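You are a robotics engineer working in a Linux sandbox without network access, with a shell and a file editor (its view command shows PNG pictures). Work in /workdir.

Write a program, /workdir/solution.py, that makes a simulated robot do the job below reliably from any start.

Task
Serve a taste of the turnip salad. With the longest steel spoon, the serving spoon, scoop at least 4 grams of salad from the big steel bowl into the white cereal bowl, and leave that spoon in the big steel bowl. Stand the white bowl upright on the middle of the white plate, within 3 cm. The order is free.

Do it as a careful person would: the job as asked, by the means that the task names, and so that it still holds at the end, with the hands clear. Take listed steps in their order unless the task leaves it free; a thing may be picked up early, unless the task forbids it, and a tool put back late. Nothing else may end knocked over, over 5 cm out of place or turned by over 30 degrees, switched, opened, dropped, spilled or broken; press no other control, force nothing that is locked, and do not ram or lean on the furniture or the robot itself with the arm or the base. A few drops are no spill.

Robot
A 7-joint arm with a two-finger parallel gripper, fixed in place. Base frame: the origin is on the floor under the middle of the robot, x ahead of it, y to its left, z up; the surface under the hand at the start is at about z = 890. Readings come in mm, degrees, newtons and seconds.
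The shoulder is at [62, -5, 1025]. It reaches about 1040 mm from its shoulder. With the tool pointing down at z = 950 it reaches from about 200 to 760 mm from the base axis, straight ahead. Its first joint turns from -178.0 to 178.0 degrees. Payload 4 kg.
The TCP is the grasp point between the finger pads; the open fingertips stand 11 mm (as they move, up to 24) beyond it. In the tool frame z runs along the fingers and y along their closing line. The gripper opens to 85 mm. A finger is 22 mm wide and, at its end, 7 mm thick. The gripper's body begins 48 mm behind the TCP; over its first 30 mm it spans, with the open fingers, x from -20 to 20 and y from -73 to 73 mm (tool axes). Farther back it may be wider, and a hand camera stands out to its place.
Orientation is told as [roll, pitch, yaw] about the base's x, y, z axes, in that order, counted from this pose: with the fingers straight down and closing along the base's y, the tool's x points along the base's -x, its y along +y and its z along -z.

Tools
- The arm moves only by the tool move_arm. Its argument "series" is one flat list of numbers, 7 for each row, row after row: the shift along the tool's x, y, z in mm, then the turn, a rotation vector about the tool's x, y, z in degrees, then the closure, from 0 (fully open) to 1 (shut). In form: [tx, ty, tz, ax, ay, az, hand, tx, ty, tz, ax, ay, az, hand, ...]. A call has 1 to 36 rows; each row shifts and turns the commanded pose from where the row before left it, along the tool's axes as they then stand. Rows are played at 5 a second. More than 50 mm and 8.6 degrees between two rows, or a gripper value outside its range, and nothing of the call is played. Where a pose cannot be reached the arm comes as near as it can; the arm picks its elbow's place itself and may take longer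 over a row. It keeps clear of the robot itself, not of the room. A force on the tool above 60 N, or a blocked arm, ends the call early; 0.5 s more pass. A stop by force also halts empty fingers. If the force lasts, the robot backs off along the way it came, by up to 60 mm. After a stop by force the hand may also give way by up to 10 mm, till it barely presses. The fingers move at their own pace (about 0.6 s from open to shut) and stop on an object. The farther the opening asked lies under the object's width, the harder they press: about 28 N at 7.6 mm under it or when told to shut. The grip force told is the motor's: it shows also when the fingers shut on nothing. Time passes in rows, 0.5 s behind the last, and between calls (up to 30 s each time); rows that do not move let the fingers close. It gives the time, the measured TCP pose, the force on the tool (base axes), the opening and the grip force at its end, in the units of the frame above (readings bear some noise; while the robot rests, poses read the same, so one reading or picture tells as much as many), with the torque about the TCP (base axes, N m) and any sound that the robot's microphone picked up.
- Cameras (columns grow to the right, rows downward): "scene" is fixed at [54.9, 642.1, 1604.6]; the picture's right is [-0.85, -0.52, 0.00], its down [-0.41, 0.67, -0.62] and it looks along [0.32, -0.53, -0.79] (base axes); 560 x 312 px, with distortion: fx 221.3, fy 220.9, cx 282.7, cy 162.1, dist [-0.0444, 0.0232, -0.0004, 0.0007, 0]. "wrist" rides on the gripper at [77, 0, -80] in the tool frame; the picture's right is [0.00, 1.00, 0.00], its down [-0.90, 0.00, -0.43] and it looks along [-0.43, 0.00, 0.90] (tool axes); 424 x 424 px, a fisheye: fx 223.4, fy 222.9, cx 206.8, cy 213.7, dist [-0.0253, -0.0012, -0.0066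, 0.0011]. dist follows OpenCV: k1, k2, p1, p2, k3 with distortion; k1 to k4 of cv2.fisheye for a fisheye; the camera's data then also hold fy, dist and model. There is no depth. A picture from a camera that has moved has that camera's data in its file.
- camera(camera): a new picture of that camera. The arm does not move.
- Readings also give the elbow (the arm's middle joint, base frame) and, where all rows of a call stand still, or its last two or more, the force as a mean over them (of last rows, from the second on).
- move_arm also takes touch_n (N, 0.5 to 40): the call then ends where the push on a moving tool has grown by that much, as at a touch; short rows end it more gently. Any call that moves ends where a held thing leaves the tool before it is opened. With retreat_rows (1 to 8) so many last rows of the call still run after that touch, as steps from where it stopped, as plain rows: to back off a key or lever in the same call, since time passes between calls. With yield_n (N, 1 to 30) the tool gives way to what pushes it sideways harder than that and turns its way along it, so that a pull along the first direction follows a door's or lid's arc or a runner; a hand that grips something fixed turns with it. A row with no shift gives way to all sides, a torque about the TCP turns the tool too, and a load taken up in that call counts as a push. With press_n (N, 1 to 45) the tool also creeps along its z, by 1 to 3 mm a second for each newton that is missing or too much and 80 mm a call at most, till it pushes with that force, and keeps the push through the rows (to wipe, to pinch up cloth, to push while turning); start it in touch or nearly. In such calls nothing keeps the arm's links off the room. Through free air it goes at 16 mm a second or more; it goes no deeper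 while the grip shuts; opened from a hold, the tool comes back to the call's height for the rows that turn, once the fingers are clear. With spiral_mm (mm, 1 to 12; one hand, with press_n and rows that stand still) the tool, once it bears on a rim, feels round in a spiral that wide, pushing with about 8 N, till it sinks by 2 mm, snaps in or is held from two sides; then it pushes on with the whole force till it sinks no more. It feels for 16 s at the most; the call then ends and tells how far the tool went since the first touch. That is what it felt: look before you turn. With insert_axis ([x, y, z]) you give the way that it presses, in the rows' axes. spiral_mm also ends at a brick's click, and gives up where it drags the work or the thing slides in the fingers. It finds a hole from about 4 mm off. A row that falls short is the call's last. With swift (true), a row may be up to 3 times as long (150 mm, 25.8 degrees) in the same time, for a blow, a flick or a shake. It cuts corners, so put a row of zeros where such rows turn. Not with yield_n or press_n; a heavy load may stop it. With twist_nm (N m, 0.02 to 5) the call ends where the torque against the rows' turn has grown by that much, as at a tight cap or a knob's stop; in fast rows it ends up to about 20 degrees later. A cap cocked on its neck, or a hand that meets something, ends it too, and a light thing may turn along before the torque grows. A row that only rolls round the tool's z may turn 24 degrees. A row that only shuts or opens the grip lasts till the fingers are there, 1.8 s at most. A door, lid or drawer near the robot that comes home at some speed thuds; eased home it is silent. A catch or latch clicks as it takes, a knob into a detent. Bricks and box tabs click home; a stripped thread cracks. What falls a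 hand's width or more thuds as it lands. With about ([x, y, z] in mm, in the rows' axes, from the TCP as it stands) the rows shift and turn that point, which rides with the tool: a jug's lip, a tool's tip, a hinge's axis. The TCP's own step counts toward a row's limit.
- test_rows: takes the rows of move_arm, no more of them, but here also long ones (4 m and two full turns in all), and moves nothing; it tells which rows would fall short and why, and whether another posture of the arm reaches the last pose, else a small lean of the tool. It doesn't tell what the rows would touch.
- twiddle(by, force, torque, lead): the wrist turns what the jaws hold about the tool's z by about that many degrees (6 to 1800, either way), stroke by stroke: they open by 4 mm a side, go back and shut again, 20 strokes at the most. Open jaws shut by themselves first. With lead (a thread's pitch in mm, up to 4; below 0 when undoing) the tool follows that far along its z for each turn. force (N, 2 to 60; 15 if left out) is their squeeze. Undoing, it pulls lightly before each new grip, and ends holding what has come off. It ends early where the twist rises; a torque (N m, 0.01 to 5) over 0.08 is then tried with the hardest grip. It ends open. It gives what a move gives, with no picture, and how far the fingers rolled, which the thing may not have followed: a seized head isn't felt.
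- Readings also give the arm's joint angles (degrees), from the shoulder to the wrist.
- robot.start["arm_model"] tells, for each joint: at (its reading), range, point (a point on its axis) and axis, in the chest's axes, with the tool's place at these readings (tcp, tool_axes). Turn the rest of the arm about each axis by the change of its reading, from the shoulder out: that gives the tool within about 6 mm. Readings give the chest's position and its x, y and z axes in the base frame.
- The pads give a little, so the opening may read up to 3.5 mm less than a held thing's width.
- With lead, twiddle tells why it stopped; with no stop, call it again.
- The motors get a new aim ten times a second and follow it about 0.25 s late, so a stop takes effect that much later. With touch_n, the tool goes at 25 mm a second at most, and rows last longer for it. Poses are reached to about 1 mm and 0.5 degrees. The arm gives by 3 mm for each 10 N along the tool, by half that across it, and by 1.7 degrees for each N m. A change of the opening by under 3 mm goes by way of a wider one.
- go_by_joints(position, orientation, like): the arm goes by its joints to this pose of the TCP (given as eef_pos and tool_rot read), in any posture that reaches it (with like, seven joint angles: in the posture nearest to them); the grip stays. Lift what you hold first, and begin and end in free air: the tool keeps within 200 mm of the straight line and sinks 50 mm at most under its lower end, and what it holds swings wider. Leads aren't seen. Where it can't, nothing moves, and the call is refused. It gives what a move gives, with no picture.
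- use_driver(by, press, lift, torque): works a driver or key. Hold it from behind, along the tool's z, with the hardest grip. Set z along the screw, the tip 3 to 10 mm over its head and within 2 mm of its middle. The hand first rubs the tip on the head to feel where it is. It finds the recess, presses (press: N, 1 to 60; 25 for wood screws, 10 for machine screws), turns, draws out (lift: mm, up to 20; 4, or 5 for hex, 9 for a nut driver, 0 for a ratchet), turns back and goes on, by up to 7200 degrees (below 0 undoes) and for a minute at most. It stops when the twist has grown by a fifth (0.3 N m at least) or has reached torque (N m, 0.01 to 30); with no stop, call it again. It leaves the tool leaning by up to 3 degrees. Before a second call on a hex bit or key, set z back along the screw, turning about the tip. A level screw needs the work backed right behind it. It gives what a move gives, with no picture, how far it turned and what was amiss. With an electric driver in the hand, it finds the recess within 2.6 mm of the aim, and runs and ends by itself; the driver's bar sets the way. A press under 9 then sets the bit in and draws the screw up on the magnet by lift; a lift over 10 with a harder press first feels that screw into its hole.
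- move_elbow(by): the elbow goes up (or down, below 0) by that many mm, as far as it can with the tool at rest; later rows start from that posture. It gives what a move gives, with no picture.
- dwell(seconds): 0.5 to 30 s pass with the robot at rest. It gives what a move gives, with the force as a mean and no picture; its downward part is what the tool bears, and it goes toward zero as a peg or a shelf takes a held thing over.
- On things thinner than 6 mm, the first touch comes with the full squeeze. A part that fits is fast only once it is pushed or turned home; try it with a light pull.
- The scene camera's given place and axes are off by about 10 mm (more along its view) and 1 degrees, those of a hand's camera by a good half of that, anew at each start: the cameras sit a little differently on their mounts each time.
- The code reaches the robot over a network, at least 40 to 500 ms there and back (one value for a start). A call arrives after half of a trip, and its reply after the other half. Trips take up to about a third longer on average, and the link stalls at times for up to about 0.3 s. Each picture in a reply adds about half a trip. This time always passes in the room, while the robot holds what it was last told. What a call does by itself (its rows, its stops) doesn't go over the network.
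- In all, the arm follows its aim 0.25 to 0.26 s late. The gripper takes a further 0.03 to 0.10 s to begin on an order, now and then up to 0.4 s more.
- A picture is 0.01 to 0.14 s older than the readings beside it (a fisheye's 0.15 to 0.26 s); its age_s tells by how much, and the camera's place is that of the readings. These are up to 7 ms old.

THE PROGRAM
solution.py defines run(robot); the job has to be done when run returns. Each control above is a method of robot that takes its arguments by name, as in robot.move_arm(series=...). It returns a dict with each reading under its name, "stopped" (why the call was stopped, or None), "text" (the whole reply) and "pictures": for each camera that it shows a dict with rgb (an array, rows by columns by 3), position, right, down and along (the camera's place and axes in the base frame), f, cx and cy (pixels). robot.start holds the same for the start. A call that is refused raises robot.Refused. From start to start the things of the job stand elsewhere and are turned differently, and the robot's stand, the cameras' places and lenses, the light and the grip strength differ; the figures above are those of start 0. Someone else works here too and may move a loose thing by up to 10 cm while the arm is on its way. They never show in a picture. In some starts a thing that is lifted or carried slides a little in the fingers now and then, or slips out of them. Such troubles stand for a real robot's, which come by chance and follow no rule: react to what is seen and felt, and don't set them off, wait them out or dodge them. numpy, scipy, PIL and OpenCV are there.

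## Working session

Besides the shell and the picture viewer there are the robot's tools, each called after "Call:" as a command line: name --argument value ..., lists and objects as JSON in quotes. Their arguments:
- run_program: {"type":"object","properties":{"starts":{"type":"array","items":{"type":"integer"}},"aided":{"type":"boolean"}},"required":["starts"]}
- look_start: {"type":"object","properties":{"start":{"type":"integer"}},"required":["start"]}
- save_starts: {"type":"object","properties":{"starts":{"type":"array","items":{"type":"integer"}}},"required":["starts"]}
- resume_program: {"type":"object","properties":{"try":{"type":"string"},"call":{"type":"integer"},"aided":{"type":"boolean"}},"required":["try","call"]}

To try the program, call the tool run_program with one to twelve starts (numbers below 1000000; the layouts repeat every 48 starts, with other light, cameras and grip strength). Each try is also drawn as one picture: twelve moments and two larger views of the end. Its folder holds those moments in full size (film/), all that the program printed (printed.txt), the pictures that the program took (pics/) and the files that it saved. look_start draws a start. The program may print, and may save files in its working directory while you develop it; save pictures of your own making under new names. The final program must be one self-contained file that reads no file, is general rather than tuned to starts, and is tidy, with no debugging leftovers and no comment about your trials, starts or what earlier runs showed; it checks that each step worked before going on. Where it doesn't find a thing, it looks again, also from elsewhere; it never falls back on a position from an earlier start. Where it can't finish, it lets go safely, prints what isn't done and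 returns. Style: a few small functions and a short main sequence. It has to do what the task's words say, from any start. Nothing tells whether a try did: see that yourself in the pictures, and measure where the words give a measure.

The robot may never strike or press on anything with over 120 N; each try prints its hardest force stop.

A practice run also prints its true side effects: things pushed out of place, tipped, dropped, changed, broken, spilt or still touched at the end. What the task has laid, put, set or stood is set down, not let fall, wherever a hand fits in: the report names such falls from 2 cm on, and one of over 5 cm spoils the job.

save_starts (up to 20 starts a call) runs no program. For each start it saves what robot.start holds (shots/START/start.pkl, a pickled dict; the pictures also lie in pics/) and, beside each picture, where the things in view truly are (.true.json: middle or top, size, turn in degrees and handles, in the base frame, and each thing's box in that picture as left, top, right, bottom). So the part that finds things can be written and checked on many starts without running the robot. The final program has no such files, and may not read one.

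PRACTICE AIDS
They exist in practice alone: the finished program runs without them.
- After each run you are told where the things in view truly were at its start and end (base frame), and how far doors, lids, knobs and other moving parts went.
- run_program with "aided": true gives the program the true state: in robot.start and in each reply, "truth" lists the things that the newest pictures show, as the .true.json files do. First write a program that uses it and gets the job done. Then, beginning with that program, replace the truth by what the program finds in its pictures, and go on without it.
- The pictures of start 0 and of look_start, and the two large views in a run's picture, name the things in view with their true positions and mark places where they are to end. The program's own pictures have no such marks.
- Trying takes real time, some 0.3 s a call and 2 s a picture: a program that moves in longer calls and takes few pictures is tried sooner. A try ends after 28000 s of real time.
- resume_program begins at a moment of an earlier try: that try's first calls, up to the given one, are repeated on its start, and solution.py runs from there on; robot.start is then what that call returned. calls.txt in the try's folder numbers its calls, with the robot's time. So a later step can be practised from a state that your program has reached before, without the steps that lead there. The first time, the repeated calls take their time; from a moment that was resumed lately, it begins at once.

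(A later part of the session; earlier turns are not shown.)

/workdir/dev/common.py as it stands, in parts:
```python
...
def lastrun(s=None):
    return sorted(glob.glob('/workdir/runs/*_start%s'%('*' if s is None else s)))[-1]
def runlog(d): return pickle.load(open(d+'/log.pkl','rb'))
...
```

```bash
cd /workdir/dev; ls; cat p1_base.py
```

```text
build.sh
cal10.pkl
common.py
e1.py
e2.py
e3.py
e4.py
e5.py
ev.py
lib0.py
out
p1_base.py
p2_see.py
p3_spoon.py
p4_steps.py
rec.py
show.py
t1.py
t2.py
t3.py
t4.py
t5.py
t6.py
t7.py
tail.py
top.py
"""Serve a taste of salad into the white bowl, and stand that bowl on the plate.

Lengths are in mm and angles in degrees, in the robot's base frame. All seeing is done with the wrist camera.
"""
from collections import namedtuple

import cv2
import numpy as np
from scipy import ndimage, optimize
from scipy.spatial.transform import Rotation

UP = np.array([0., 0., 1.])
TABLE = 890.
SHOULDER = np.array([62., -5., 1025.])
UPPER_ARM, FOREARM, HAND = 421., 314.4, 309.5
WRIST_RANGE, WRIST_BEND = 722., 110.
CAMERA = np.array([77., 0., -80.])
FINGERTIP = 22.7
TOOL_DOWN = np.diag([-1., 1., -1.])


class Unfinished(Exception):
    """A step could not be done."""


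# ---------------------------------------------------------------- geometry

def turn(axis, angle):
    return Rotation.from_euler(axis, angle, degrees=True).as_matrix()


def heading(angle):
    angle = np.radians(angle)
    return np.stack([np.cos(angle), np.sin(angle), 0 * angle], -1)


def bearing(point):
    return np.degrees(np.arctan2(point[1] - SHOULDER[1], point[0] - SHOULDER[0]))


def radius(point):
    return np.hypot(point[0] - SHOULDER[0], point[1] - SHOULDER[1])


def around(angle, distance, height=0.):
    """The point at this bearing and distance from the shoulder, this high over the table."""
    return SHOULDER * [1, 1, 0] + distance * heading(angle) + (TABLE + height) * UP


def wrapped(angle):
    return (angle + 180) % 360 - 180


def tool(yaw, lean=0., roll=0.):
    """Tool axes with the camera on the side of yaw, the fingers leaning that way and rolled across it."""
    return turn('ZXY', [yaw, roll, -lean]) @ np.diag([1., -1., -1.])


class Pose(namedtuple('Pose', 'p R')):
    """A place and its axes."""

    def __matmul__(self, other):
        return Pose(self.at(other.p), self.R @ other.R)

    def at(self, points):
        return self.p + points @ self.R.T

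    def inverse(self):
        return Pose(-self.p @ self.R, self.R.T)

    def shifted(self, by):
        return Pose(self.p + by, self.R)

    def polar(self):
        yaw, roll, pitch = Rotation.from_matrix(self.R @ np.diag([1., -1., -1.])).as_euler('ZXY', degrees=True)
        angle = bearing(self.p)
        return np.array([angle, radius(self.p), self.p[2] - TABLE, wrapped(yaw - angle), -pitch, roll])


def wrist_distance(p, fingers):
    return np.linalg.norm(p - HAND * fingers - SHOULDER, axis=-1)


def drawn_in(pose):
    """The pose, moved toward the robot as far as the arm's reach demands."""
    while wrist_distance(pose.p, pose.R[:, 2]) > WRIST_RANGE and radius(pose.p) > 300:
        pose = pose.shifted(-2 * heading(bearing(pose.p)))
    return pose


def vantage(point, distance, yaw, lean):
    """The tool pose whose camera has this point in the middle of the part of its picture that the hand leaves."""
    axes = tool(bearing(point) + yaw, lean)
    return drawn_in(Pose(point - distance * axes[:, 2] - axes @ CAMERA, axes))


# ---------------------------------------------------------------- the arm

class Arm:
    """Moves the tool by poses, and keeps the commanded pose and the last readings."""

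    def __init__(self, robot):
        self.robot, self.reading, self.closure = robot, robot.start, 0.
        self.pose, self.mount = self.measured, Pose(np.zeros(3), np.eye(3))

    @property
    def measured(self):
        axes = turn('xyz', self.reading['tool_rot']) @ TOOL_DOWN
        return Pose(np.array(self.reading['eef_pos'], float), axes)

    @property
    def opening(self):
        return self.reading['opening']

    def go(self, *poses, step=30., swing=7., rest=0, **options):
        """Go straight from pose to pose, by step mm and swing degrees a row. True if nothing stopped the arm."""
        rows = []
        for goal in poses:
            spin = Rotation.from_matrix(self.pose.R.T @ goal.R).as_rotvec(degrees=True)
            way = goal.p - self.pose.p
            count = int(max(np.linalg.norm(way) / step, np.linalg.norm(spin) / swing)) + 1
            for i in range(count):
                axes = self.pose.R @ Rotation.from_rotvec(spin * i / count, degrees=True).as_matrix()
                rows.append([*(way @ axes / count), *(spin / count), self.closure])
            self.pose = goal
        rows += [[0] * 6 + [self.closure]] * rest
        for first in range(0, len(rows), 36):
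            self.reading = self.robot.move_arm(series=np.ravel(rows[first:first + 36]).tolist(), **options)
            if self.reading['stopped'] or any(key.startswith('out of reach') for key in self.reading):
                self.pose = self.measured
                return False
        return True

    def travel(self, goal, **options):
        """Go to a pose in an arc round the shoulder, never turning the camera past the robot's side."""
        start, end = self.pose.polar(), goal.polar()
        change = np.abs(end - start)
        count = int(max(np.linalg.norm(goal.p - self.pose.p) / 22, (change[0] + change[3]) / 5, *change[4:] / 5)) + 2
        path = [drawn_in(Pose(around(angle, distance, height), tool(angle + yaw, lean, roll)))
                for angle, distance, height, yaw, lean, roll in np.linspace(start, end, count)[1:]]
        return self.go(*path, **options)

    def jump(self, goal):
        """Go by the joints, into the posture with the elbow up and the last joint in the middle of its range."""
        angles = Rotation.from_matrix(goal.R @ TOOL_DOWN).as_euler('xyz', degrees=True)
        self.reading = self.robot.go_by_joints(position=goal.p.tolist(), orientation=angles.tolist(),
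                                               like=[bearing(goal.p), 10, 0, 80, 0, 65, 0])
        self.pose = goal

    def shift(self, by, **options):
        return self.go(self.pose.shifted(by), **options)

    def grip(self, opening):
        self.closure = 1 - opening / 85
        self.go(rest=3)

    def load(self):
        """The weight on the tool, in newtons."""
        self.reading = self.robot.dwell(seconds=1.)
        return -self.reading['mean force'][2]

    def look(self, pose=None):
        """A wrist picture from this pose, or from where the tool is, taken at rest."""
        if pose:
            self.travel(pose)
        self.go(rest=1)
        return View(self.robot.camera(camera='wrist')['pictures']['wrist'], self.mount, self.opening > 80)
```

```bash
cd /workdir/dev; cat p2_see.py; cat p3_spoon.py
```

```text
# ---------------------------------------------------------------- pictures

class View:
    """A wrist camera picture that is read at points of the room."""

    def __init__(self, picture, mount, hand_open):
        self.picture, self.hand_open = picture, hand_open
        axes = np.column_stack([picture[name] for name in ('right', 'down', 'along')])
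        self.told = Pose(np.array(picture['position'], float), axes)
        self.pose = self.told @ mount
        self.rgb = cv2.GaussianBlur(picture['rgb'].astype(np.float32), (0, 0), 0.7)
        warm = self.rgb[(self.rgb[..., 0] > 80) & (self.rgb[..., 2] < 0.8 * self.rgb[..., 0])]
        self.wood = np.median(warm, axis=0) if len(warm) else np.array([210., 165., 115.])

    def colours(self, points):
        """The colours at these points; NaN outside the picture and behind the hand."""
        lens = self.picture
        x, y, z = np.moveaxis(self.pose.inverse().at(points), -1, 0)
        off_axis = np.hypot(x, y) + 1e-9
        angle = np.arctan2(off_axis, z)
        scale = angle * np.polyval([*lens['dist'][::-1], 1], angle ** 2) / off_axis
        u, v = lens['f'] * x * scale, lens['fy'] * y * scale
        clear = (v < 18) | (self.hand_open & (np.abs(u) < 55) & (v < 125))
        where = [np.where(clear & (angle < 1.04), v + lens['cy'], -1), u + lens['cx']]
        return np.stack([ndimage.map_coordinates(self.rgb[..., c], where, order=1, cval=np.nan) for c in range(3)], -1)

    def paleness(self, colours):
        """0 for the hue of the table's wood, 1 for white or grey."""
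        return ((colours[..., 2] + 8) / (colours[..., 0] + 8) - self.wood[2] / self.wood[0]) / 0.25

    def not_wood(self, points):
        """0 where the table shows, also in shade or glare, and 1 where something grey or dark does."""
        colours = self.colours(points)
        cold = (0.75 - (colours[..., 0] - colours[..., 2]) / (self.wood[0] - self.wood[2])) / 0.4
        dark = (0.6 - colours[..., 0] / self.wood[0]) / 0.2
        return np.clip(np.maximum(np.minimum(self.paleness(colours), cold), dark), 0, 1)


def level_grid(centre, height, reach, cell):
    """Points of a level square round centre, this high over the table; rows run along y, columns along x."""
    x, y = np.meshgrid(*[np.arange(-reach, reach + cell / 2, cell)] * 2)
    return np.stack([centre[0] + x, centre[1] + y, np.full_like(x, TABLE + height)], -1)


def shade(colours):
    """Colours on a scale on which equal steps are equal contrasts."""
    return np.log(colours + 25)


# ---------------------------------------------------------------- bowls and plate

# edge: how red, green and blue change outward over the rim; slant: from how far aside the near rim still shows;
# sure: the score from which it counts as seen.
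Vessel = namedtuple('Vessel', 'name radius height edge slant sure')
SALAD_BOWL = Vessel('steel bowl', 113., 126., (-1, 0, 1), 0.3, 0.3)
WHITE_BOWL = Vessel('white bowl', 75.2, 68., (0.5, 0, -1), 0.25, 0.58)
PLATE = Vessel('plate', 100.6, 20., (0.5, 0, -1), 1.2, 0.55)


def vessel_scores(view, vessel, centre, reach):
    """Places round centre, and for each how much it looks like the vessel's middle (0 to 1), by rim and filling."""
    cell = 3.
    grid = level_grid(centre, vessel.height, reach + vessel.radius, cell)
    colours = view.colours(grid)
    down, across = np.gradient(shade(colours), axis=(0, 1))
    edges = np.nan_to_num(((across + 1j * down) ** 2).sum(-1))
    edges /= np.abs(edges) + 0.05 ** 2
    span = np.arange(-vessel.radius // cell - 3, vessel.radius // cell + 5) * cell
    spokes = span + 1j * span[:, None]
    ring = np.exp(-((np.abs(spokes) - vessel.radius) / 3.5) ** 2 + 2j * np.angle(spokes))
    ring /= np.abs(ring).sum()
    rim = cv2.filter2D(edges.real, -1, ring.real) + cv2.filter2D(edges.imag, -1, ring.imag)
    if vessel is SALAD_BOWL:
        filling = (ndimage.uniform_filter(np.abs(edges), 5) > 0.6) & (view.paleness(colours) < 0.6)
    else:
        filling = (view.paleness(colours) > 0.5) & (colours[..., 2] > 0.85 * view.wood[2])
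    disc = np.abs(spokes) < 0.85 * vessel.radius
    return grid, rim * np.minimum(1, 1.6 * cv2.filter2D(filling.astype(float), -1, disc / disc.sum()))


def rim_points(view, vessel, centre, band):
    """The sharpest edge within band of where the rim should be, on each of many spokes that show one."""
    spokes = heading(np.arange(0., 360., 4.))
    radii = vessel.radius + np.arange(-band, band + 0.1, 0.4)
    middle = np.array([*centre[:2], TABLE + vessel.height])
    sharpness = np.gradient(shade(view.colours(middle + spokes[:, None] * radii[:, None])) @ vessel.edge, axis=1)
    eye = view.pose.p - middle
    clear = (sharpness.max(axis=1) > 0.005) & (spokes @ eye - vessel.radius < vessel.slant * eye[2])
    return middle + spokes[clear] * radii[sharpness[clear].argmax(axis=1), None]


def spot_vessel(view, vessel, near, reach):
    """The vessel's foot point within reach of near, and how well it shows."""
    grid, scores = vessel_scores(view, vessel, near, reach)
    centre = grid.reshape(-1, 3)[scores.argmax()]
    points = rim_points(view, vessel, centre, 7)[:, :2]
    if len(points) > 20:
        centre = optimize.least_squares(lambda c: np.linalg.norm(points - c, axis=1) - vessel.radius,
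                                        centre[:2], loss='cauchy').x
    return np.array([*centre[:2], TABLE]), scores.max()


def fit_mount(views, places):
    """How the camera sits off its told pose, from the white rims in several views, and the misfit that is left."""
    vessels, sightings = (WHITE_BOWL, PLATE), []
    for view in views:
        for index, vessel in enumerate(vessels):
            centre, score = spot_vessel(view, vessel, places[vessel], 40)
            if score > vessel.sure:
                sightings.append((view.told, index, view.pose.inverse().at(rim_points(view, vessel, centre, 8))))

    def mount_of(numbers):
        return Pose(numbers[:3], Rotation.from_rotvec(numbers[3:6], degrees=True).as_matrix())

    def misfits(numbers):
        for told, index, rays in sightings:
            camera, vessel = told @ mount_of(numbers), vessels[index]
            rays = rays @ camera.R.T
            points = camera.p + rays * (TABLE + vessel.height - camera.p[2]) / rays[:, 2:]
            centre = places[vessel][:2] + numbers[6 + 2 * index:8 + 2 * index]
            yield np.linalg.norm(points[:, :2] - centre, axis=1) - vessel.radius

    spread = np.repeat([6., 0.5, 100.], [3, 3, 4])
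    best = optimize.least_squares(lambda numbers: np.concatenate([*misfits(numbers), numbers / spread]),
                                  np.zeros(10), loss='soft_l1').x
    if sum(index == 0 for _, index, _ in sightings) < len(views):
        return mount_of(best), np.inf
    return mount_of(best), max(np.median(np.abs(part)) for part in misfits(best))


# ---------------------------------------------------------------- the spoon
# The spoon's own frame lies on the table under its middle, with x toward the head and z up.

HEAD = np.array([94.5, 0., 10.])
TIP = np.array([134.5, 0., 15.])


def spoon_height(x):
    return np.interp(x, [-75, -40, 0, 40, 54, 134], [3, 9, 16, 21, 20, 15])


def spoon_outline(margin):
    """Points round the spoon, margin outside its edge."""
    along = np.linspace(-124, 44, 22)
    half = np.interp(along, [-100, -40, 0, 35], [8, 6.5, 5, 3.8]) + margin
    end, head = np.radians(np.linspace(120, 240, 7)), np.radians(np.linspace(-150, 150, 36))
    x = np.concatenate([along, along, -126 + (8 + margin) * np.cos(end), HEAD[0] + (40 + margin) * np.cos(head)])
    y = np.concatenate([half, -half, (8 + margin) * np.sin(end), (28.5 + margin) * np.sin(head)])
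    return np.column_stack([x, y, spoon_height(x)])


def spoon_match(view, spoon, band=2.5):
    """How well the picture shows the spoon's edge there (up to 1); what is hidden counts for little."""
    inside, outside = (view.not_wood(spoon.at(spoon_outline(margin))) for margin in (-min(band, 3.5), band))
    return np.nan_to_num(inside - outside, nan=0.4).mean()


def edge_share(view, spoon):
    """The share of the spoon's edge that shows clearly, of what is in view."""
    inside, outside = (view.not_wood(spoon.at(spoon_outline(margin))) for margin in (-3.5, 4.5))
    return np.sum((inside - outside > 0.3) & (outside < 0.5)) / max(np.isfinite(inside + outside).sum(), 35)


def lying(x, y, yaw):
    return Pose(np.array([x, y, TABLE]), turn('z', yaw))


def yaw_of(pose):
    return np.degrees(np.arctan2(pose.R[1, 0], pose.R[0, 0]))


def fit_spoon(view, pose_of, guess, steps):
    """Vary the numbers that pose_of takes until the spoon's edge matches best; gives the pose."""
    for band in (7, 2.5):
        simplex = guess + np.vstack([np.zeros(len(guess)), np.diag(steps) * band / 5])
        best = optimize.minimize(lambda numbers: -spoon_match(view, pose_of(*numbers), band), guess,
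                                 method='Nelder-Mead', options={'initial_simplex': simplex, 'xatol': 0.2, 'fatol': 1})
        guess = best.x
    return pose_of(*guess)


def spot_spoon(view, near, reach):
    """The serving spoon lying on the table within reach of near, or None."""
    cell, half = 3., 52
    grid = level_grid(near, 12, reach + 140, cell)
    marks = np.nan_to_num(view.not_wood(grid), nan=0.3)
    guesses = []
    for yaw in range(0, 360, 5):
        pattern = np.zeros((2 * half + 1, 2 * half + 1))
        for margin, weight in ((-3.5, 1), (9, -1)):
            x, y, _ = np.round(spoon_outline(margin) @ turn('z', yaw).T / cell).astype(int).T
            np.add.at(pattern, (y + half, x + half), weight)
        scores = cv2.filter2D(marks, -1, pattern)
        guesses.append((scores.max(), *grid.reshape(-1, 3)[scores.argmax(), :2], yaw))
    fits = [fit_spoon(view, lying, guess[1:], [5, 5, 3]) for guess in sorted(guesses, reverse=True)[:5]]
    spoon = max(fits, key=lambda fit: spoon_match(view, fit))
    shine = np.std(np.nan_to_num(shade(view.colours(spoon.at(spoon_outline(-12)[-36:]))[:, 2]), nan=5))
    return spoon if edge_share(view, spoon) > 0.72 and shine > 0.08 else None


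def clearance_map(view, spoon):
    """Points of the table round the spoon, and how far each is from any other thing, edge or hidden part."""
    cell = 2.
    grid = level_grid(spoon.p, 25, 400, cell)
    green = np.nan_to_num(shade(view.colours(grid))[..., 1])
    glass_rims = np.abs(green - ndimage.median_filter(green, 7)) > 0.04
    taken = glass_rims | ~(view.not_wood(grid) < 0.7)
    rays = grid - view.pose.p
    x, y, _ = np.moveaxis(spoon.inverse().at(grid + rays * 13 / -rays[..., 2:]), -1, 0)
    taken &= ~((np.abs(x) < 150) & (np.abs(y) < 24) | (np.hypot(x - HEAD[0], y) < 56))
    labels, _ = ndimage.label(taken, np.ones((3, 3)))
    taken &= np.bincount(labels.ravel())[labels] > 9
    return grid, cell * ndimage.distance_transform_edt(~taken)


# ---------------------------------------------------------------- ways to hold the spoon

BALANCE = 15.
LIFT = 65.
# side: 0 with the camera toward the head, 180 toward the handle's end.
Grip = namedtuple('Grip', 'side lean roll')
GRIPS = [Grip(side, lean, roll) for side in (0, 180) for lean in range(0, 56, 5) for roll in range(-33, 34, 3)]


def can_scoop(grip):
    return grip.side == 0 and 25 <= grip.lean <= 50 and abs(grip.roll) <= 6


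def grip_pose(grip, opening):
    """The tool in the spoon's frame, astride the handle at its balance, the lowest fingertip on the table."""
    axes = tool(*grip)
    lowest = 11 * abs(axes[2, 0]) + (opening / 2 + 7) * abs(axes[2, 1])
    depth = (spoon_height(BALANCE) - lowest) / -axes[2, 2]
    return Pose(np.array([BALANCE, 0, spoon_height(BALANCE)]) + (depth - FINGERTIP) * axes[:, 2], axes)


def reachable_grips(places, yaws):
    """For spoons lying at these places and yaws, which of the grips the arm can take and lift."""
    wrists = np.array([pose.p - HAND * pose.R[:, 2] for pose in (grip_pose(grip, 20) for grip in GRIPS)])
    turned = wrapped(yaws - bearing(places.T))[:, None]
    level = np.abs(radius(places.T)[:, None] + np.exp(1j * np.radians(turned)) * (wrists[:, 0] + 1j * wrists[:, 1]))
    near = np.hypot(level, wrists[:, 2] + TABLE + LIFT - SHOULDER[2]) < WRIST_RANGE
    return near & (np.abs(wrapped(turned + [grip.side for grip in GRIPS])) < 132)


def grip_costs(places, yaws):
    """How awkward each grip is for each of these spoons; one that cannot scoop means another step."""
    own = np.array([3 * abs(grip.roll) + 0.3 * abs(grip.lean - 35) if can_scoop(grip) else
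                    60 + 1.5 * abs(grip.roll) + 0.2 * grip.lean for grip in GRIPS])
    to_turn = 0.5 * np.abs(wrapped(yaws - bearing(places.T)))[:, None] * (own >= 60)
    return np.where(reachable_grips(places, yaws), own + to_turn, np.inf)


def plan_turn(spoon, grid, clearance):
    """The best way to lay the spoon elsewhere for a better grip: the grip, the place and the grip as it lands."""
    spots = grid[::8, ::8][clearance[::8, ::8] > 50] * [1, 1, 0] + TABLE * UP
    places, yaws = np.repeat(spots, 45, axis=0), np.tile(np.arange(0., 360., 8.), len(spots))
    spare = np.full(len(yaws), 25.)
    for along, needed in ((HEAD[0], 58), (BALANCE, 78), (-65, 35), (-130, 25)):
        x, y, _ = ((places + along * heading(yaws) - grid[0, 0]) / (grid[0, 1, 0] - grid[0, 0, 0])).T
        spare = np.minimum(spare, ndimage.map_coordinates(clearance, [y, x], order=0) - needed)
    places, yaws, spare = places[spare > 0], yaws[spare > 0], spare[spare > 0]
    there = grip_costs(places, yaws)
    worth = there.min(axis=1) + 0.03 * np.linalg.norm(places - spoon.p, axis=1) - 0.5 * spare
    here = grip_costs(spoon.p[None], np.array([yaw_of(spoon)]))[0]
    plans = []
    for index, landing in enumerate(GRIPS):
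        options = np.where(np.isfinite(there[:, index]), worth, np.inf)
        for grip in (landing._replace(roll=landing.roll + more) for more in range(-24, 25, 3)):
            if len(options) and abs(landing.roll) <= 24 and grip in GRIPS:
                cost = here[GRIPS.index(grip)] + options.min() + 0.5 * abs(grip.roll - landing.roll)
                plans.append((cost, grip, options.argmin(), landing))
    cost, grip, best, landing = min(plans, default=(np.inf,) * 4)
    if np.isinf(cost):
        raise Unfinished('there is no free place to turn the spoon')
    return grip, lying(*places[best, :2], yaws[best]), landing
```

```bash
cd /workdir/dev; cat p4_steps.py; cat rec.py tail.py common.py ev.py; ls ../runs | tail -8
```

```text
# ---------------------------------------------------------------- finding things

def overview(angle):
    return Pose(around(angle, 335, 320), tool(angle, 10))


def get_ready(arm):
    """Turn the camera to the outside, where the last joint has room both ways."""
    start = bearing(arm.pose.p)
    for angle in (start, 0.7 * start, 0.4 * start, start + 20, start - 20):
        try:
            return arm.jump(overview(angle))
        except arm.robot.Refused:
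            continue
    raise Unfinished('the arm finds no way into its working posture')


def survey(arm):
    """Where the two bowls and the plate stand. Looks on from each one found, and then to either side."""
    places, scores, visited = {}, {vessel: vessel.sure for vessel in (SALAD_BOWL, WHITE_BOWL, PLATE)}, []
    first = bearing(arm.pose.p)
    while True:
        found = [bearing(place) for place in places.values()]
        middle = np.mean(found or [first])
        further = [] if len(places) == 3 else [middle + side for side in (0, 30, -30, 55, -55)]
        angle = next((a for a in found + further if all(abs(a - b) > 14 for b in visited)), None)
        if angle is None:
            break
        visited.append(angle)
        view = arm.look(overview(angle))
        for vessel in scores:
            place, score = spot_vessel(view, vessel, view.pose.p, 420)
            if score > scores[vessel]:
                places[vessel], scores[vessel] = place, score
    if len(places) < 3:
        raise Unfinished('not found: ' + ', '.join(vessel.name for vessel in scores if vessel not in places))
    return places


def rim_of(places, vessel):
    return places[vessel] + vessel.height * UP


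def calibrate(arm, places):
    """Learn how the camera sits on the hand, by looking at the white bowl from three sides."""
    for _ in range(3):
        locate(arm, places, WHITE_BOWL)
        views = [arm.look(vantage(rim_of(places, WHITE_BOWL), distance, yaw, 0))
                 for distance, yaw in ((200, -80), (320, 45), (200, 85))]
        mount, misfit = fit_mount(views, places)
        note('calib', mount=mount, misfit=misfit)
        if misfit < 1.3:
            arm.mount = mount
            return
    raise Unfinished('the camera could not be calibrated')


def recheck(view, places, vessel, least=0.4):
    """Correct the vessel's place from a view of it. Gives how far it was off, or None if it does not show."""
    place, score = spot_vessel(view, vessel, places[vessel], 120)
    note('recheck', vessel=vessel.name, place=place, score=score)
    if score < min(least, vessel.sure):
        return None
    moved, places[vessel] = np.linalg.norm(place - places[vessel]), place
    return moved


def locate(arm, places, vessel):
    """Look at a vessel from right above it, with the hand empty; search again if it is not there."""
    for _ in range(4):
        yaw, lean = (-60, 0) if radius(places[vessel]) < 450 else (0, 8)
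        moved = recheck(arm.look(vantage(rim_of(places, vessel), 290, yaw, lean)), places, vessel, vessel.sure)
        if moved is None:
            places.update(survey(arm))
        elif moved < 25:
            return
    raise Unfinished(f'the {vessel.name} is lost from view')


def find_spoon(arm, places, near):
    """The serving spoon on the table. Looks where it was last seen, if anywhere, and then all over."""
    middle = np.mean([bearing(place) for place in places.values()])
    spots = [around(middle + side, distance) for distance, side in
             ((790, 0), (790, 22), (790, -22), (560, 0), (560, 30), (560, -30), (380, 20), (380, -20))]
    for spot in ([] if near is None else [near]) + spots:
        spoon = spot_spoon(arm.look(vantage(spot, 390, 0, 20 if radius(spot) > 600 else 0)), spot, 230)
        if spoon:
            spoon = spot_spoon(arm.look(vantage(spoon.p, 300, 0, 20 if radius(spot) > 600 else 0)), spoon.p, 110)
        if spoon:
            note('spoon', spoon=spoon)
            return spoon
    raise Unfinished('the serving spoon is not to be found')


# ---------------------------------------------------------------- taking the spoon

def holds_spoon(arm):
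    """Whether the fingers have the handle by its edges; on its flats, or empty, they close further."""
    return 6.5 < arm.opening < 13


def back_off(arm, opening):
    arm.grip(opening)
    arm.go(drawn_in(arm.pose.shifted(-30 * arm.pose.R[:, 2] + 40 * UP)))


def still_there(arm, spoon, within):
    """The spoon's pose from a close look, or None if it is not within this much of where it was."""
    view = arm.look()
    seen = fit_spoon(view, lying, np.array([*spoon.p[:2], yaw_of(spoon)]), [4, 4, 2])
    off = np.linalg.norm(seen.at(spoon_outline(0)) - spoon.at(spoon_outline(0)), axis=1).mean()
    note('still', spoon=seen, off=off, share=edge_share(view, seen))
    return seen if off < within and edge_share(view, seen) > 0.7 else None


def pick_up(arm, spoon, grip):
    """Grip the spoon and lift it. Gives the spoon's pose in the tool's frame, or None with the hand clear."""
    astride = grip_pose(grip, 26)
    arm.grip(26)
    arm.travel((spoon @ astride).shifted(LIFT * UP))
    arm.go((spoon @ astride).shifted(32 * UP))
    spoon = still_there(arm, spoon, 20)
    if spoon:
        arm.go((spoon @ astride).shifted(26 * UP))
        arm.go((spoon @ astride).shifted(-7 * UP), step=2.5, touch_n=3)
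        on_table = arm.measured.p[2] < (spoon @ astride).p[2] + 5
        arm.shift(2.5 * UP)
        spoon = still_there(arm, spoon, 7) if on_table else None
    if spoon:
        aside = spoon.R[:, 1] * (((spoon @ astride).p - arm.measured.p) @ spoon.R[:, 1])
        arm.shift(aside)
        arm.grip(0)
        held = arm.measured.inverse() @ spoon
        note('gripped')
        if holds_spoon(arm):
            arm.shift(12 * UP, step=4, rest=2)
            note('lifted')
        if holds_spoon(arm):
            arm.go(drawn_in(arm.pose.shifted((LIFT - 12) * UP)), step=12)
            return held
        arm.go((spoon @ astride).shifted(3 * UP), step=3, touch_n=3)
    back_off(arm, 26)
    return None


def lay_elsewhere(arm, place, landing):
    """Carry the spoon just over the things on the table, and lay it down at this place."""
    down = place @ grip_pose(landing, 24)
    arm.travel(down.shifted(LIFT * UP), step=15, swing=4)
    note('turned')
    arm.go(down.shifted(25 * UP), step=12)
    arm.go(down.shifted(1.5 * UP), step=3, touch_n=3)
    note('landed')
    back_off(arm, 24)


def take_spoon(arm, places, near=None):
    """Get the spoon into a grip to scoop with, turning it on the table first if the arm cannot reach one."""
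    for _ in range(10):
        arm.grip(85)
        spoon = find_spoon(arm, places, near)
        near = spoon.p
        grip = GRIPS[grip_costs(spoon.p[None], np.array([yaw_of(spoon)])).argmin()]
        if can_scoop(grip):
            note('grip', grip=grip)
            held = pick_up(arm, spoon, grip)
            if held:
                return held
        else:
            view = arm.look(vantage(around(bearing(spoon.p), 750), 400, 0, 18))
            grip, place, landing = plan_turn(spoon, *clearance_map(view, spoon))
            note('plan', grip=grip, place=place, landing=landing)
            if pick_up(arm, spoon, grip):
                lay_elsewhere(arm, place, landing)
                near = place.p
    raise Unfinished('the serving spoon could not be gripped')


# ---------------------------------------------------------------- serving

# Paths of the spoon's tip: how far ahead of a bowl's middle, how high over the table, and the pitch, head down.
SCOOP = [(-25, 100, 55), (-5, 50, 52), (35, 42, 38), (70, 55, 26), (75, 95, 12), (60, 130, 0), (45, 185, -8)]
POUR = [(40, 105, -4), (20, 45, 30), (0, 30, 72)]
CARRY = (40, 185, -8)


def spoon_over(held, place, ahead, height, pitch, aside=0.):
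    """The tool pose that has the spoon's tip at this point of a path at the bowl, its handle to the robot's left."""
    yaw = bearing(place) - 80
    axes = turn('ZY', [yaw, pitch])
    tip = place + ahead * heading(yaw) + aside * heading(yaw + 90) + height * UP
    return Pose(tip - axes @ TIP, axes) @ held.inverse()


def regauge(arm, view, held):
    """The spoon's pose in the tool's frame after it may have slid and pivoted between the fingers."""
    pinch = np.array([BALANCE, 0, spoon_height(BALANCE)])

    def pose_of(slide, aside, pivot):
        axes = turn('y', pivot)
        return arm.measured @ held @ Pose(pinch - axes @ pinch + [slide, aside, 0], axes)

    spoon = fit_spoon(view, pose_of, np.zeros(3), [5, 2, 6])
    note('regauge', spoon=spoon, share=edge_share(view, spoon), was=arm.measured @ held)
    return arm.measured.inverse() @ spoon if edge_share(view, spoon) > 0.6 else held


def hover(arm, places, vessel, held):
    """Bring the spoon over a bowl, following the bowl if it stands elsewhere than it did."""
    for _ in range(4):
        arm.travel(spoon_over(held, places[vessel], *CARRY), step=18, swing=4)
        view = arm.look()
        moved = recheck(view, places, vessel)
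        if moved is not None and moved < 15:
            return view
    raise Unfinished(f'the {vessel.name} is lost from view')


def salad_area(view, place):
    """How many square millimetres of the white bowl's inside the salad covers."""
    grid = level_grid(place, 12, 50, 1.)
    inside = np.linalg.norm(grid - place, axis=-1) < 50
    return np.sum(inside & (view.paleness(view.colours(grid)) < 0.35))


def serve(arm, places):
    held = take_spoon(arm, places)
    held = regauge(arm, arm.look(), held)
    arm.go(drawn_in(arm.pose.shifted(125 * UP - 70 * heading(bearing(arm.pose.p)))), step=20)
    for _ in range(2):
        held = regauge(arm, hover(arm, places, SALAD_BOWL, held), held)
        arm.go(spoon_over(held, places[SALAD_BOWL], *SCOOP[0]), step=15, swing=5)
        arm.go(*[spoon_over(held, places[SALAD_BOWL], *point) for point in SCOOP[1:]], step=7, swing=3)
        regauge(arm, arm.look(), held)
        hover(arm, places, WHITE_BOWL, held)
        arm.go(*[spoon_over(held, places[WHITE_BOWL], *point) for point in POUR], step=10, swing=4, rest=3)
        note('poured')
        arm.go(*[spoon_over(held, places[WHITE_BOWL], *point) for point in ((10, 70, 40), (40, 110, 0), CARRY)],
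               step=15, swing=6)
        view = arm.look(spoon_over(held, places[WHITE_BOWL], *CARRY, aside=65))
        note('area', area=salad_area(view, places[WHITE_BOWL]))
    held = regauge(arm, hover(arm, places, SALAD_BOWL, held), held)
    arm.go(spoon_over(held, places[SALAD_BOWL], 72, 92, 26), step=15, swing=5)
    arm.go(spoon_over(held, places[SALAD_BOWL], 72, 45, 26), step=3, touch_n=1.5)
    note('laid')
    arm.grip(30)
    arm.look()
    arm.shift(-110 * arm.pose.R[:, 2])
    arm.grip(85)
    arm.look()


# ---------------------------------------------------------------- the white bowl

def rim_grip(place, yaw):
    """The tool pose that pinches the wall of the white bowl standing here, on the left of yaw."""
    axes = tool(bearing(place) + yaw, 0, -19)
    return Pose(place + 73 * heading(bearing(place) + yaw + 90) + 68 * UP + 10 * axes[:, 2], axes)


def stand_on_plate(arm, places):
    locate(arm, places, PLATE)
    for _ in range(4):
        arm.grip(85)
        locate(arm, places, WHITE_BOWL)
        arm.grip(42)
        pinch = rim_grip(places[WHITE_BOWL], 0)
        arm.travel(pinch.shifted(-100 * pinch.R[:, 2]))
        arm.go(pinch.shifted(-48 * pinch.R[:, 2]))
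        moved = recheck(arm.look(), places, WHITE_BOWL)
        if moved is not None and moved < 8:
            arm.go(pinch, step=5, touch_n=6)
            moved = recheck(arm.look(), places, WHITE_BOWL)
            if moved is not None and moved < 8:
                break
        arm.go(pinch.shifted(-100 * pinch.R[:, 2]))
    empty = arm.load()
    arm.grip(0)
    arm.shift(38 * UP, step=6)
    note('bowl up', load=arm.load() - empty)
    arm.look()
    yaw = np.interp(radius(places[PLATE]), [400, 600], [0, 80])
    arm.travel(rim_grip(places[PLATE], yaw).shifted(38 * UP), step=12, swing=3)
    note('bowl over', load=arm.load() - empty)
    recheck(arm.look(), places, PLATE, 0.3)
    arm.go(rim_grip(places[PLATE], yaw).shifted(38 * UP), step=8)
    arm.go(rim_grip(places[PLATE], yaw).shifted(-2 * UP), step=3, touch_n=3)
    note('bowl down', load=arm.load() - empty)
    arm.grip(42)
    arm.go(drawn_in(arm.pose.shifted(-70 * arm.pose.R[:, 2])), step=15)
    arm.grip(85)
    view = arm.look(vantage(rim_of(places, PLATE), 330, *((-60, 0) if radius(places[PLATE]) < 450 else (0, 8))))


def run(robot):
    arm = Arm(robot)
    get_ready(arm)
    places = survey(arm)
    note('survey', places={v.name: p for v, p in places.items()})
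    calibrate(arm, places)
    serve(arm, places)
    stand_on_plate(arm, places)


import pickle
class Rec:
    def __init__(s, robot):
        s.r = robot; s.start = robot.start; s.Refused = robot.Refused; s.log = [('start', robot.start)]; s.tag = ''; s.last = robot.start; s.known = {}
        s.seen(robot.start)
    def seen(s, r):
        s.last = r
        for t in r.get('truth', []) or []: s.known[t['name']] = t
    def __getattr__(s, name):
        def call(**kw):
            import inspect
            tag = '/'.join(f.function for f in inspect.stack()[1:6][::-1] if f.function not in ('run', 'main', 'call', '<module>', 'real_run'))
            r = getattr(s.r, name)(**kw); s.log.append((tag + s.tag, r)); s.seen(r); return r
        return call
    def note(s, tag, v): s.log.append(('note', {tag: v}))
    def save(s): pickle.dump(s.log, open('log.pkl', 'wb'))


def note(tag, **kw):
    kw = {k: ((v.p, v.R) if isinstance(v, Pose) else tuple(v) if isinstance(v, tuple) else v) for k, v in kw.items()}
    REC.log.append(('note:' + tag, kw))
real_run = run
def run(robot):
    global REC
    REC = Rec(robot)
    try: real_run(REC)
    finally: REC.save()
import pickle, json, numpy as np, cv2, glob, os
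def load(s):
    d=pickle.load(open(f'/workdir/shots/{s}/start.pkl','rb'))
    t={}
    for c in ('scene','wrist'):
        t[c]=json.load(open(f'/workdir/shots/{s}/pics/000_{c}.true.json'))['things']
    return d,t
def bgr(p): return cv2.cvtColor(p['rgb'],cv2.COLOR_RGB2BGR)
def grid(ims,n):
    h=max(i.shape[0] for i in ims); w=max(i.shape[1] for i in ims)
    ims=[cv2.copyMakeBorder(i if i.ndim==3 else cv2.cvtColor(i,cv2.COLOR_GRAY2BGR),0,h-i.shape[0],0,w-i.shape[1],0) for i in ims]
    while len(ims)%n: ims.append(np.zeros_like(ims[0]))
    return np.vstack([np.hstack(ims[i:i+n]) for i in range(0,len(ims),n)])
def lastrun(s=None):
    return sorted(glob.glob('/workdir/runs/*_start%s'%('*' if s is None else s)))[-1]
def runlog(d): return pickle.load(open(d+'/log.pkl','rb'))
def runpics(d,cam='wrist'): return [r['pictures'][cam] for t,r in runlog(d) if cam in r.get('pictures',{})]
def project(pic,P):
    d=np.asarray(P,float)-pic['position']
    x,y,z=d@pic['right'],d@pic['down'],d@pic['along']
    k=pic['dist']
    if pic['model']=='fisheye':
        r=np.hypot(x,y)+1e-9; t=np.arctan2(r,z); t2=t*t
        s=t*(1+t2*(k[0]+t2*(k[1]+t2*(k[2]+t2*k[3]))))/r
        u,v=x*s,y*s
    else:
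        x,y=x/z,y/z; r2=x*x+y*y; s=1+r2*(k[0]+r2*(k[1]+r2*k[4]))
        u=x*s+2*k[2]*x*y+k[3]*(r2+2*x*x); v=y*s+k[2]*(r2+2*y*y)+2*k[3]*x*y
    return np.stack([pic['cx']+pic['f']*u,pic['cy']+pic['fy']*v],-1)
def plane(pic,o,a,b,ur,vr,res):
    U,V=np.meshgrid(np.arange(*ur,res),np.arange(*vr,res))
    P=o+U[...,None]*a+V[...,None]*b
    uv=project(pic,P).astype(np.float32)
    return cv2.remap(bgr(pic),uv[...,0],uv[...,1],cv2.INTER_CUBIC)
from common import *
import importlib,sys
src=''.join(open('/workdir/dev/'+f).read() for f in sorted(os.listdir('/workdir/dev')) if f[0]=='p' and f[1].isdigit() and f.endswith('.py'))
exec(src)
NAMES={SALAD_BOWL:'steel salad bowl',WHITE_BOWL:'cereal bowl',PLATE:'side plate'}
EYE=Pose(np.zeros(3),np.eye(3))
def shots(d):
    known={}; out=[]; last=None
    L=runlog(d)
    for t,r in L:
        for th in r.get('truth',[]) or []: known.setdefault(th['name'],th)
    for t,r in L:
        for th in r.get('truth',[]) or []: known[th['name']]=th
        if 'eef_pos' in r: last=r
        if 'wrist' in r.get('pictures',{}): out.append((t,r['pictures']['wrist'],dict(known),last))
    return out
def runs(n): return sorted(glob.glob('/workdir/runs/%03d_*'%n),key=lambda d:int(d.split('start')[1]))
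010_start55
010_start56
010_start57
010_start58
010_start59
011_start1
011_start55
011_start57
```

```bash
cd /workdir/dev; cat > lg.py <<'E'
from ev import *
import sys
def fmt(v):
    if isinstance(v,tuple) and len(v)==2 and getattr(v[1],'shape',0)==(3,3):
        p,R=v; y,pi,r=Rotation.from_matrix(R).as_euler('ZYX',degrees=True); return '(%.0f %.0f %.0f|%.0f %.0f %.0f)'%(*p,y,pi,r)
    if isinstance(v,np.ndarray): return str(np.round(v).astype(int).tolist())
    if isinstance(v,(float,np.floating)): return '%.2f'%v
    if isinstance(v,dict): return '{'+', '.join(f'{k}:{fmt(x)}' for k,x in v.items())+'}'
    return str(v)
def show(d,only=None,stops=True):
    known={}; last=None; n=0
    for t,r in runlog(d):
        if t.startswith('note:'):
            if only and not any(o in t for o in only): continue
            s=known.get('serving spoon'); x=''
            if 'spoon' in r and s: x=' true %s y%.0f t%.0f'%(np.round(s.get('centre',s.get('middle'))).astype(int).tolist(),s.get('yaw',0),s.get('tilt',0))
            if 'vessel' in r:
                th=known.get({'steel bowl':'steel salad bowl','white bowl':'cereal bowl','plate':'side plate'}[r['vessel']])
                if th: x=' true %s'%np.round(th.get('centre',th.get('middle'))[:2]).astype(int).tolist()
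            print('%.0fs p%d'%(last['time_s'],n),t[5:],' '.join(f'{k}={fmt(v)}' for k,v in r.items()),'op %.1f'%last['opening'],x)
            continue
        for th in r.get('truth',[]) or []: known[th['name']]=th
        if 'wrist' in r.get('pictures',{}): n+=1
        if 'eef_pos' in r:
            last=r
            oor=[k for k in r if k.startswith('out of reach')]
            if stops and (oor or r.get('stopped')): print('   %.0fs STOP'%r['time_s'],t[-40:],str(r.get('stopped'))[:50],oor and str(r[oor[0]])[:90],np.round(r['eef_pos']).astype(int).tolist())
if __name__=='__main__':
    show(lastrun(sys.argv[1]) if len(sys.argv[1])<9 else sys.argv[1],sys.argv[2:] or None)
E
python -c "
from ev import *
L=runlog('/workdir/runs/011_start1'); print([ (k,v) for k,v in L[0][1]['truth'][0].items()])"; python lg.py 1 | cut -c1-190 | head -90; cat ../runs/011_start1/printed.txt | tail -5
```

```text
[('name', 'serving spoon'), ('centre', [653.0, 568.0, 901.0]), ('size', [268.0, 57.0, 21.0]), ('yaw', -102.0), ('tilt', 0), ('foot_top_z', [890.0, 912.0]), ('handles', [[660.0, 605.0, 900.0]])]
19s p4 survey places={steel bowl:[318, 12, 890], white bowl:[271, 331, 890], plate:[262, 620, 890]} op 85.3 
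25s p5 recheck vessel=white bowl place=[272, 331, 890] score=0.80 op 85.3  true [272, 330]
41s p8 calib mount=(-5 -1 -2|0 1 -0) misfit=0.38 op 85.3 
52s p10 spoon spoon=(652 568 890|-102 0 0) op 85.3  true [653, 568, 901] y-102 t0
56s p11 plan grip=(180, 30, 0) place=(604 552 890|-72 0 0) landing=(180, 30, -6) op 85.3 
65s p12 still spoon=(652 567 890|-102 0 0) off=1.28 share=1.00 op 26.6  true [653, 568, 901] y-102 t0
   70s STOP serve/take_spoon/pick_up/go stopped in row 13: the force on the tool changed b [] [648, 547, 916]
72s p13 still spoon=(653 566 890|-101 0 0) off=1.26 share=1.00 op 26.6  true [653, 568, 901] y-102 t0
75s p13 gripped  op 9.9 
76s p13 lifted  op 8.7 
   79s STOP serve/take_spoon/lay_elsewhere/travel/go stopped in row 1: the held thing left the tool; th [] [648, 546, 982]
79s p13 turned  op 0.1 
84s p13 landed  op 0.1 
97s p15 spoon spoon=(651 576 890|-104 0 0) op 85.0  true [651, 577, 901] y-102 t17
101s p16 plan grip=(180, 30, 0) place=(619 464 890|120 0 0) landing=(180, 30, 21) op 85.0 
110s p17 still spoon=(651 577 890|-104 0 0) off=0.63 share=1.00 op 26.4  true [651, 577, 901] y-102 t17
   115s STOP serve/take_spoon/pick_up/go stopped in row 14: the force on the tool changed b [] [648, 557, 916]
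117s p18 still spoon=(652 577 890|-103 0 0) off=0.90 share=1.00 op 26.4  true [651, 577, 901] y-102 t17
120s p18 gripped  op 10.0 
122s p18 lifted  op 10.0 
136s p18 turned  op 10.0 
140s p18 landed  op 10.0 
155s p20 spoon spoon=(617 469 890|121 0 0) op 85.5  true [617, 469, 901] y121 t0
159s p21 plan grip=(0, 20, -9) place=(649 469 890|96 0 0) landing=(0, 20, -9) op 85.5 
168s p22 still spoon=(654 361 890|149 0 0) off=123.18 share=0.00 op 26.4  true [647, 533, 901] y111 t10
182s p24 spoon spoon=(647 532 890|112 0 0) op 85.0  true [647, 533, 901] y111 t10
186s p25 plan grip=(0, 45, -12) place=(647 532 890|88 0 0) landing=(0, 45, -12) op 85.0 
194s p26 still spoon=(645 531 890|110 0 0) off=2.92 share=0.97 op 26.1  true [647, 533, 901] y111 t10
   199s STOP serve/take_spoon/pick_up/go stopped in row 13: the force on the tool changed b [] [640, 536, 918]
201s p27 still spoon=(643 534 890|109 0 0) off=4.08 share=0.90 op 26.1  true [647, 533, 901] y111 t10
204s p27 gripped  op 9.3 
206s p27 lifted  op 9.3 
210s p27 turned  op 9.3 
214s p27 landed  op 9.3 
227s p29 spoon spoon=(649 530 890|89 0 0) op 85.3  true [649, 532, 901] y88 t14
227s p29 grip grip=(0, 35, 0) op 85.3 
235s p30 still spoon=(645 532 890|86 0 0) off=6.23 share=1.00 op 25.5  true [649, 532, 901] y88 t14
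   240s STOP serve/take_spoon/pick_up/go stopped in row 14: the force on the tool changed b [] [645, 542, 916]
242s p31 still spoon=(643 534 890|84 0 0) off=3.01 share=1.00 op 25.5  true [649, 532, 901] y88 t14
245s p31 gripped  op 9.2 
247s p31 lifted  op 9.2 
   249s STOP serve/take_spoon/pick_up/go stopped in row 5: the held thing left the tool; th [] [644, 542, 984]
250s p32 regauge spoon=(642 513 961|84 19 0) share=0.50 was=(643 534 955|84 0 0) op 0.1  true [649, 523, 901] y83 t17
269s p33 recheck vessel=steel bowl place=[316, 10, 890] score=0.50 op 0.1  true [318, 10]
269s p33 regauge spoon=(297 94 1042|-76 -9 0) share=0.38 was=(295 101 1041|-76 -8 0) op 0.1  true [649, 523, 901] y83 t17
281s p34 regauge spoon=(299 91 1042|-76 -8 0) share=0.33 was=(295 96 1041|-76 -8 0) op 0.1  true [649, 523, 901] y83 t17
289s p35 recheck vessel=white bowl place=[272, 331, 890] score=0.53 op 0.1  true [272, 330]
296s p35 poured  op 0.1 
304s p36 area area=0 op 0.1 
313s p37 recheck vessel=steel bowl place=[313, 10, 890] score=0.49 op 0.1  true [318, 10]
313s p37 regauge spoon=(294 93 1042|-76 -8 -0) share=0.38 was=(293 101 1041|-76 -8 -0) op 0.1  true [649, 523, 901] y83 t17
325s p38 regauge spoon=(294 89 1041|-77 -8 -0) share=0.38 was=(294 95 1040|-77 -8 -0) op 0.1  true [649, 523, 901] y83 t17
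333s p39 recheck vessel=white bowl place=[272, 331, 890] score=0.53 op 0.1  true [272, 330]
340s p39 poured  op 0.1 
347s p40 area area=0 op 0.1 
355s p41 recheck vessel=steel bowl place=[316, 10, 890] score=0.50 op 0.1  true [318, 10]
355s p41 regauge spoon=(293 93 1042|-77 -8 0) share=0.40 was=(292 102 1041|-77 -8 0) op 0.1  true [649, 523, 901] y83 t17
362s p41 laid  op 0.1 
377s p44 recheck vessel=plate place=[263, 618, 890] score=0.84 op 85.2  true [263, 618]
384s p45 recheck vessel=white bowl place=[273, 330, 890] score=0.82 op 85.2  true [272, 330]
392s p46 recheck vessel=white bowl place=[273, 329, 890] score=0.30 op 42.3  true [272, 330]
399s p47 recheck vessel=white bowl place=[273, 330, 890] score=0.82 op 84.8  true [272, 330]
407s p48 recheck vessel=white bowl place=[273, 329, 890] score=0.29 op 42.3  true [272, 330]
415s p49 recheck vessel=white bowl place=[273, 331, 890] score=0.82 op 85.1  true [272, 330]
422s p50 recheck vessel=white bowl place=[273, 329, 890] score=0.30 op 42.2  true [272, 330]
430s p51 recheck vessel=white bowl place=[273, 331, 890] score=0.83 op 84.8  true [272, 330]
438s p52 recheck vessel=white bowl place=[273, 329, 890] score=0.31 op 41.6  true [272, 330]
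447s p52 bowl up load=-0.30 op 0.2 
459s p53 bowl over load=0.09 op 0.2 
460s p54 recheck vessel=plate place=[263, 618, 890] score=0.44 op 0.2  true [263, 618]
467s p54 bowl down load=-0.13 op 0.2 
```

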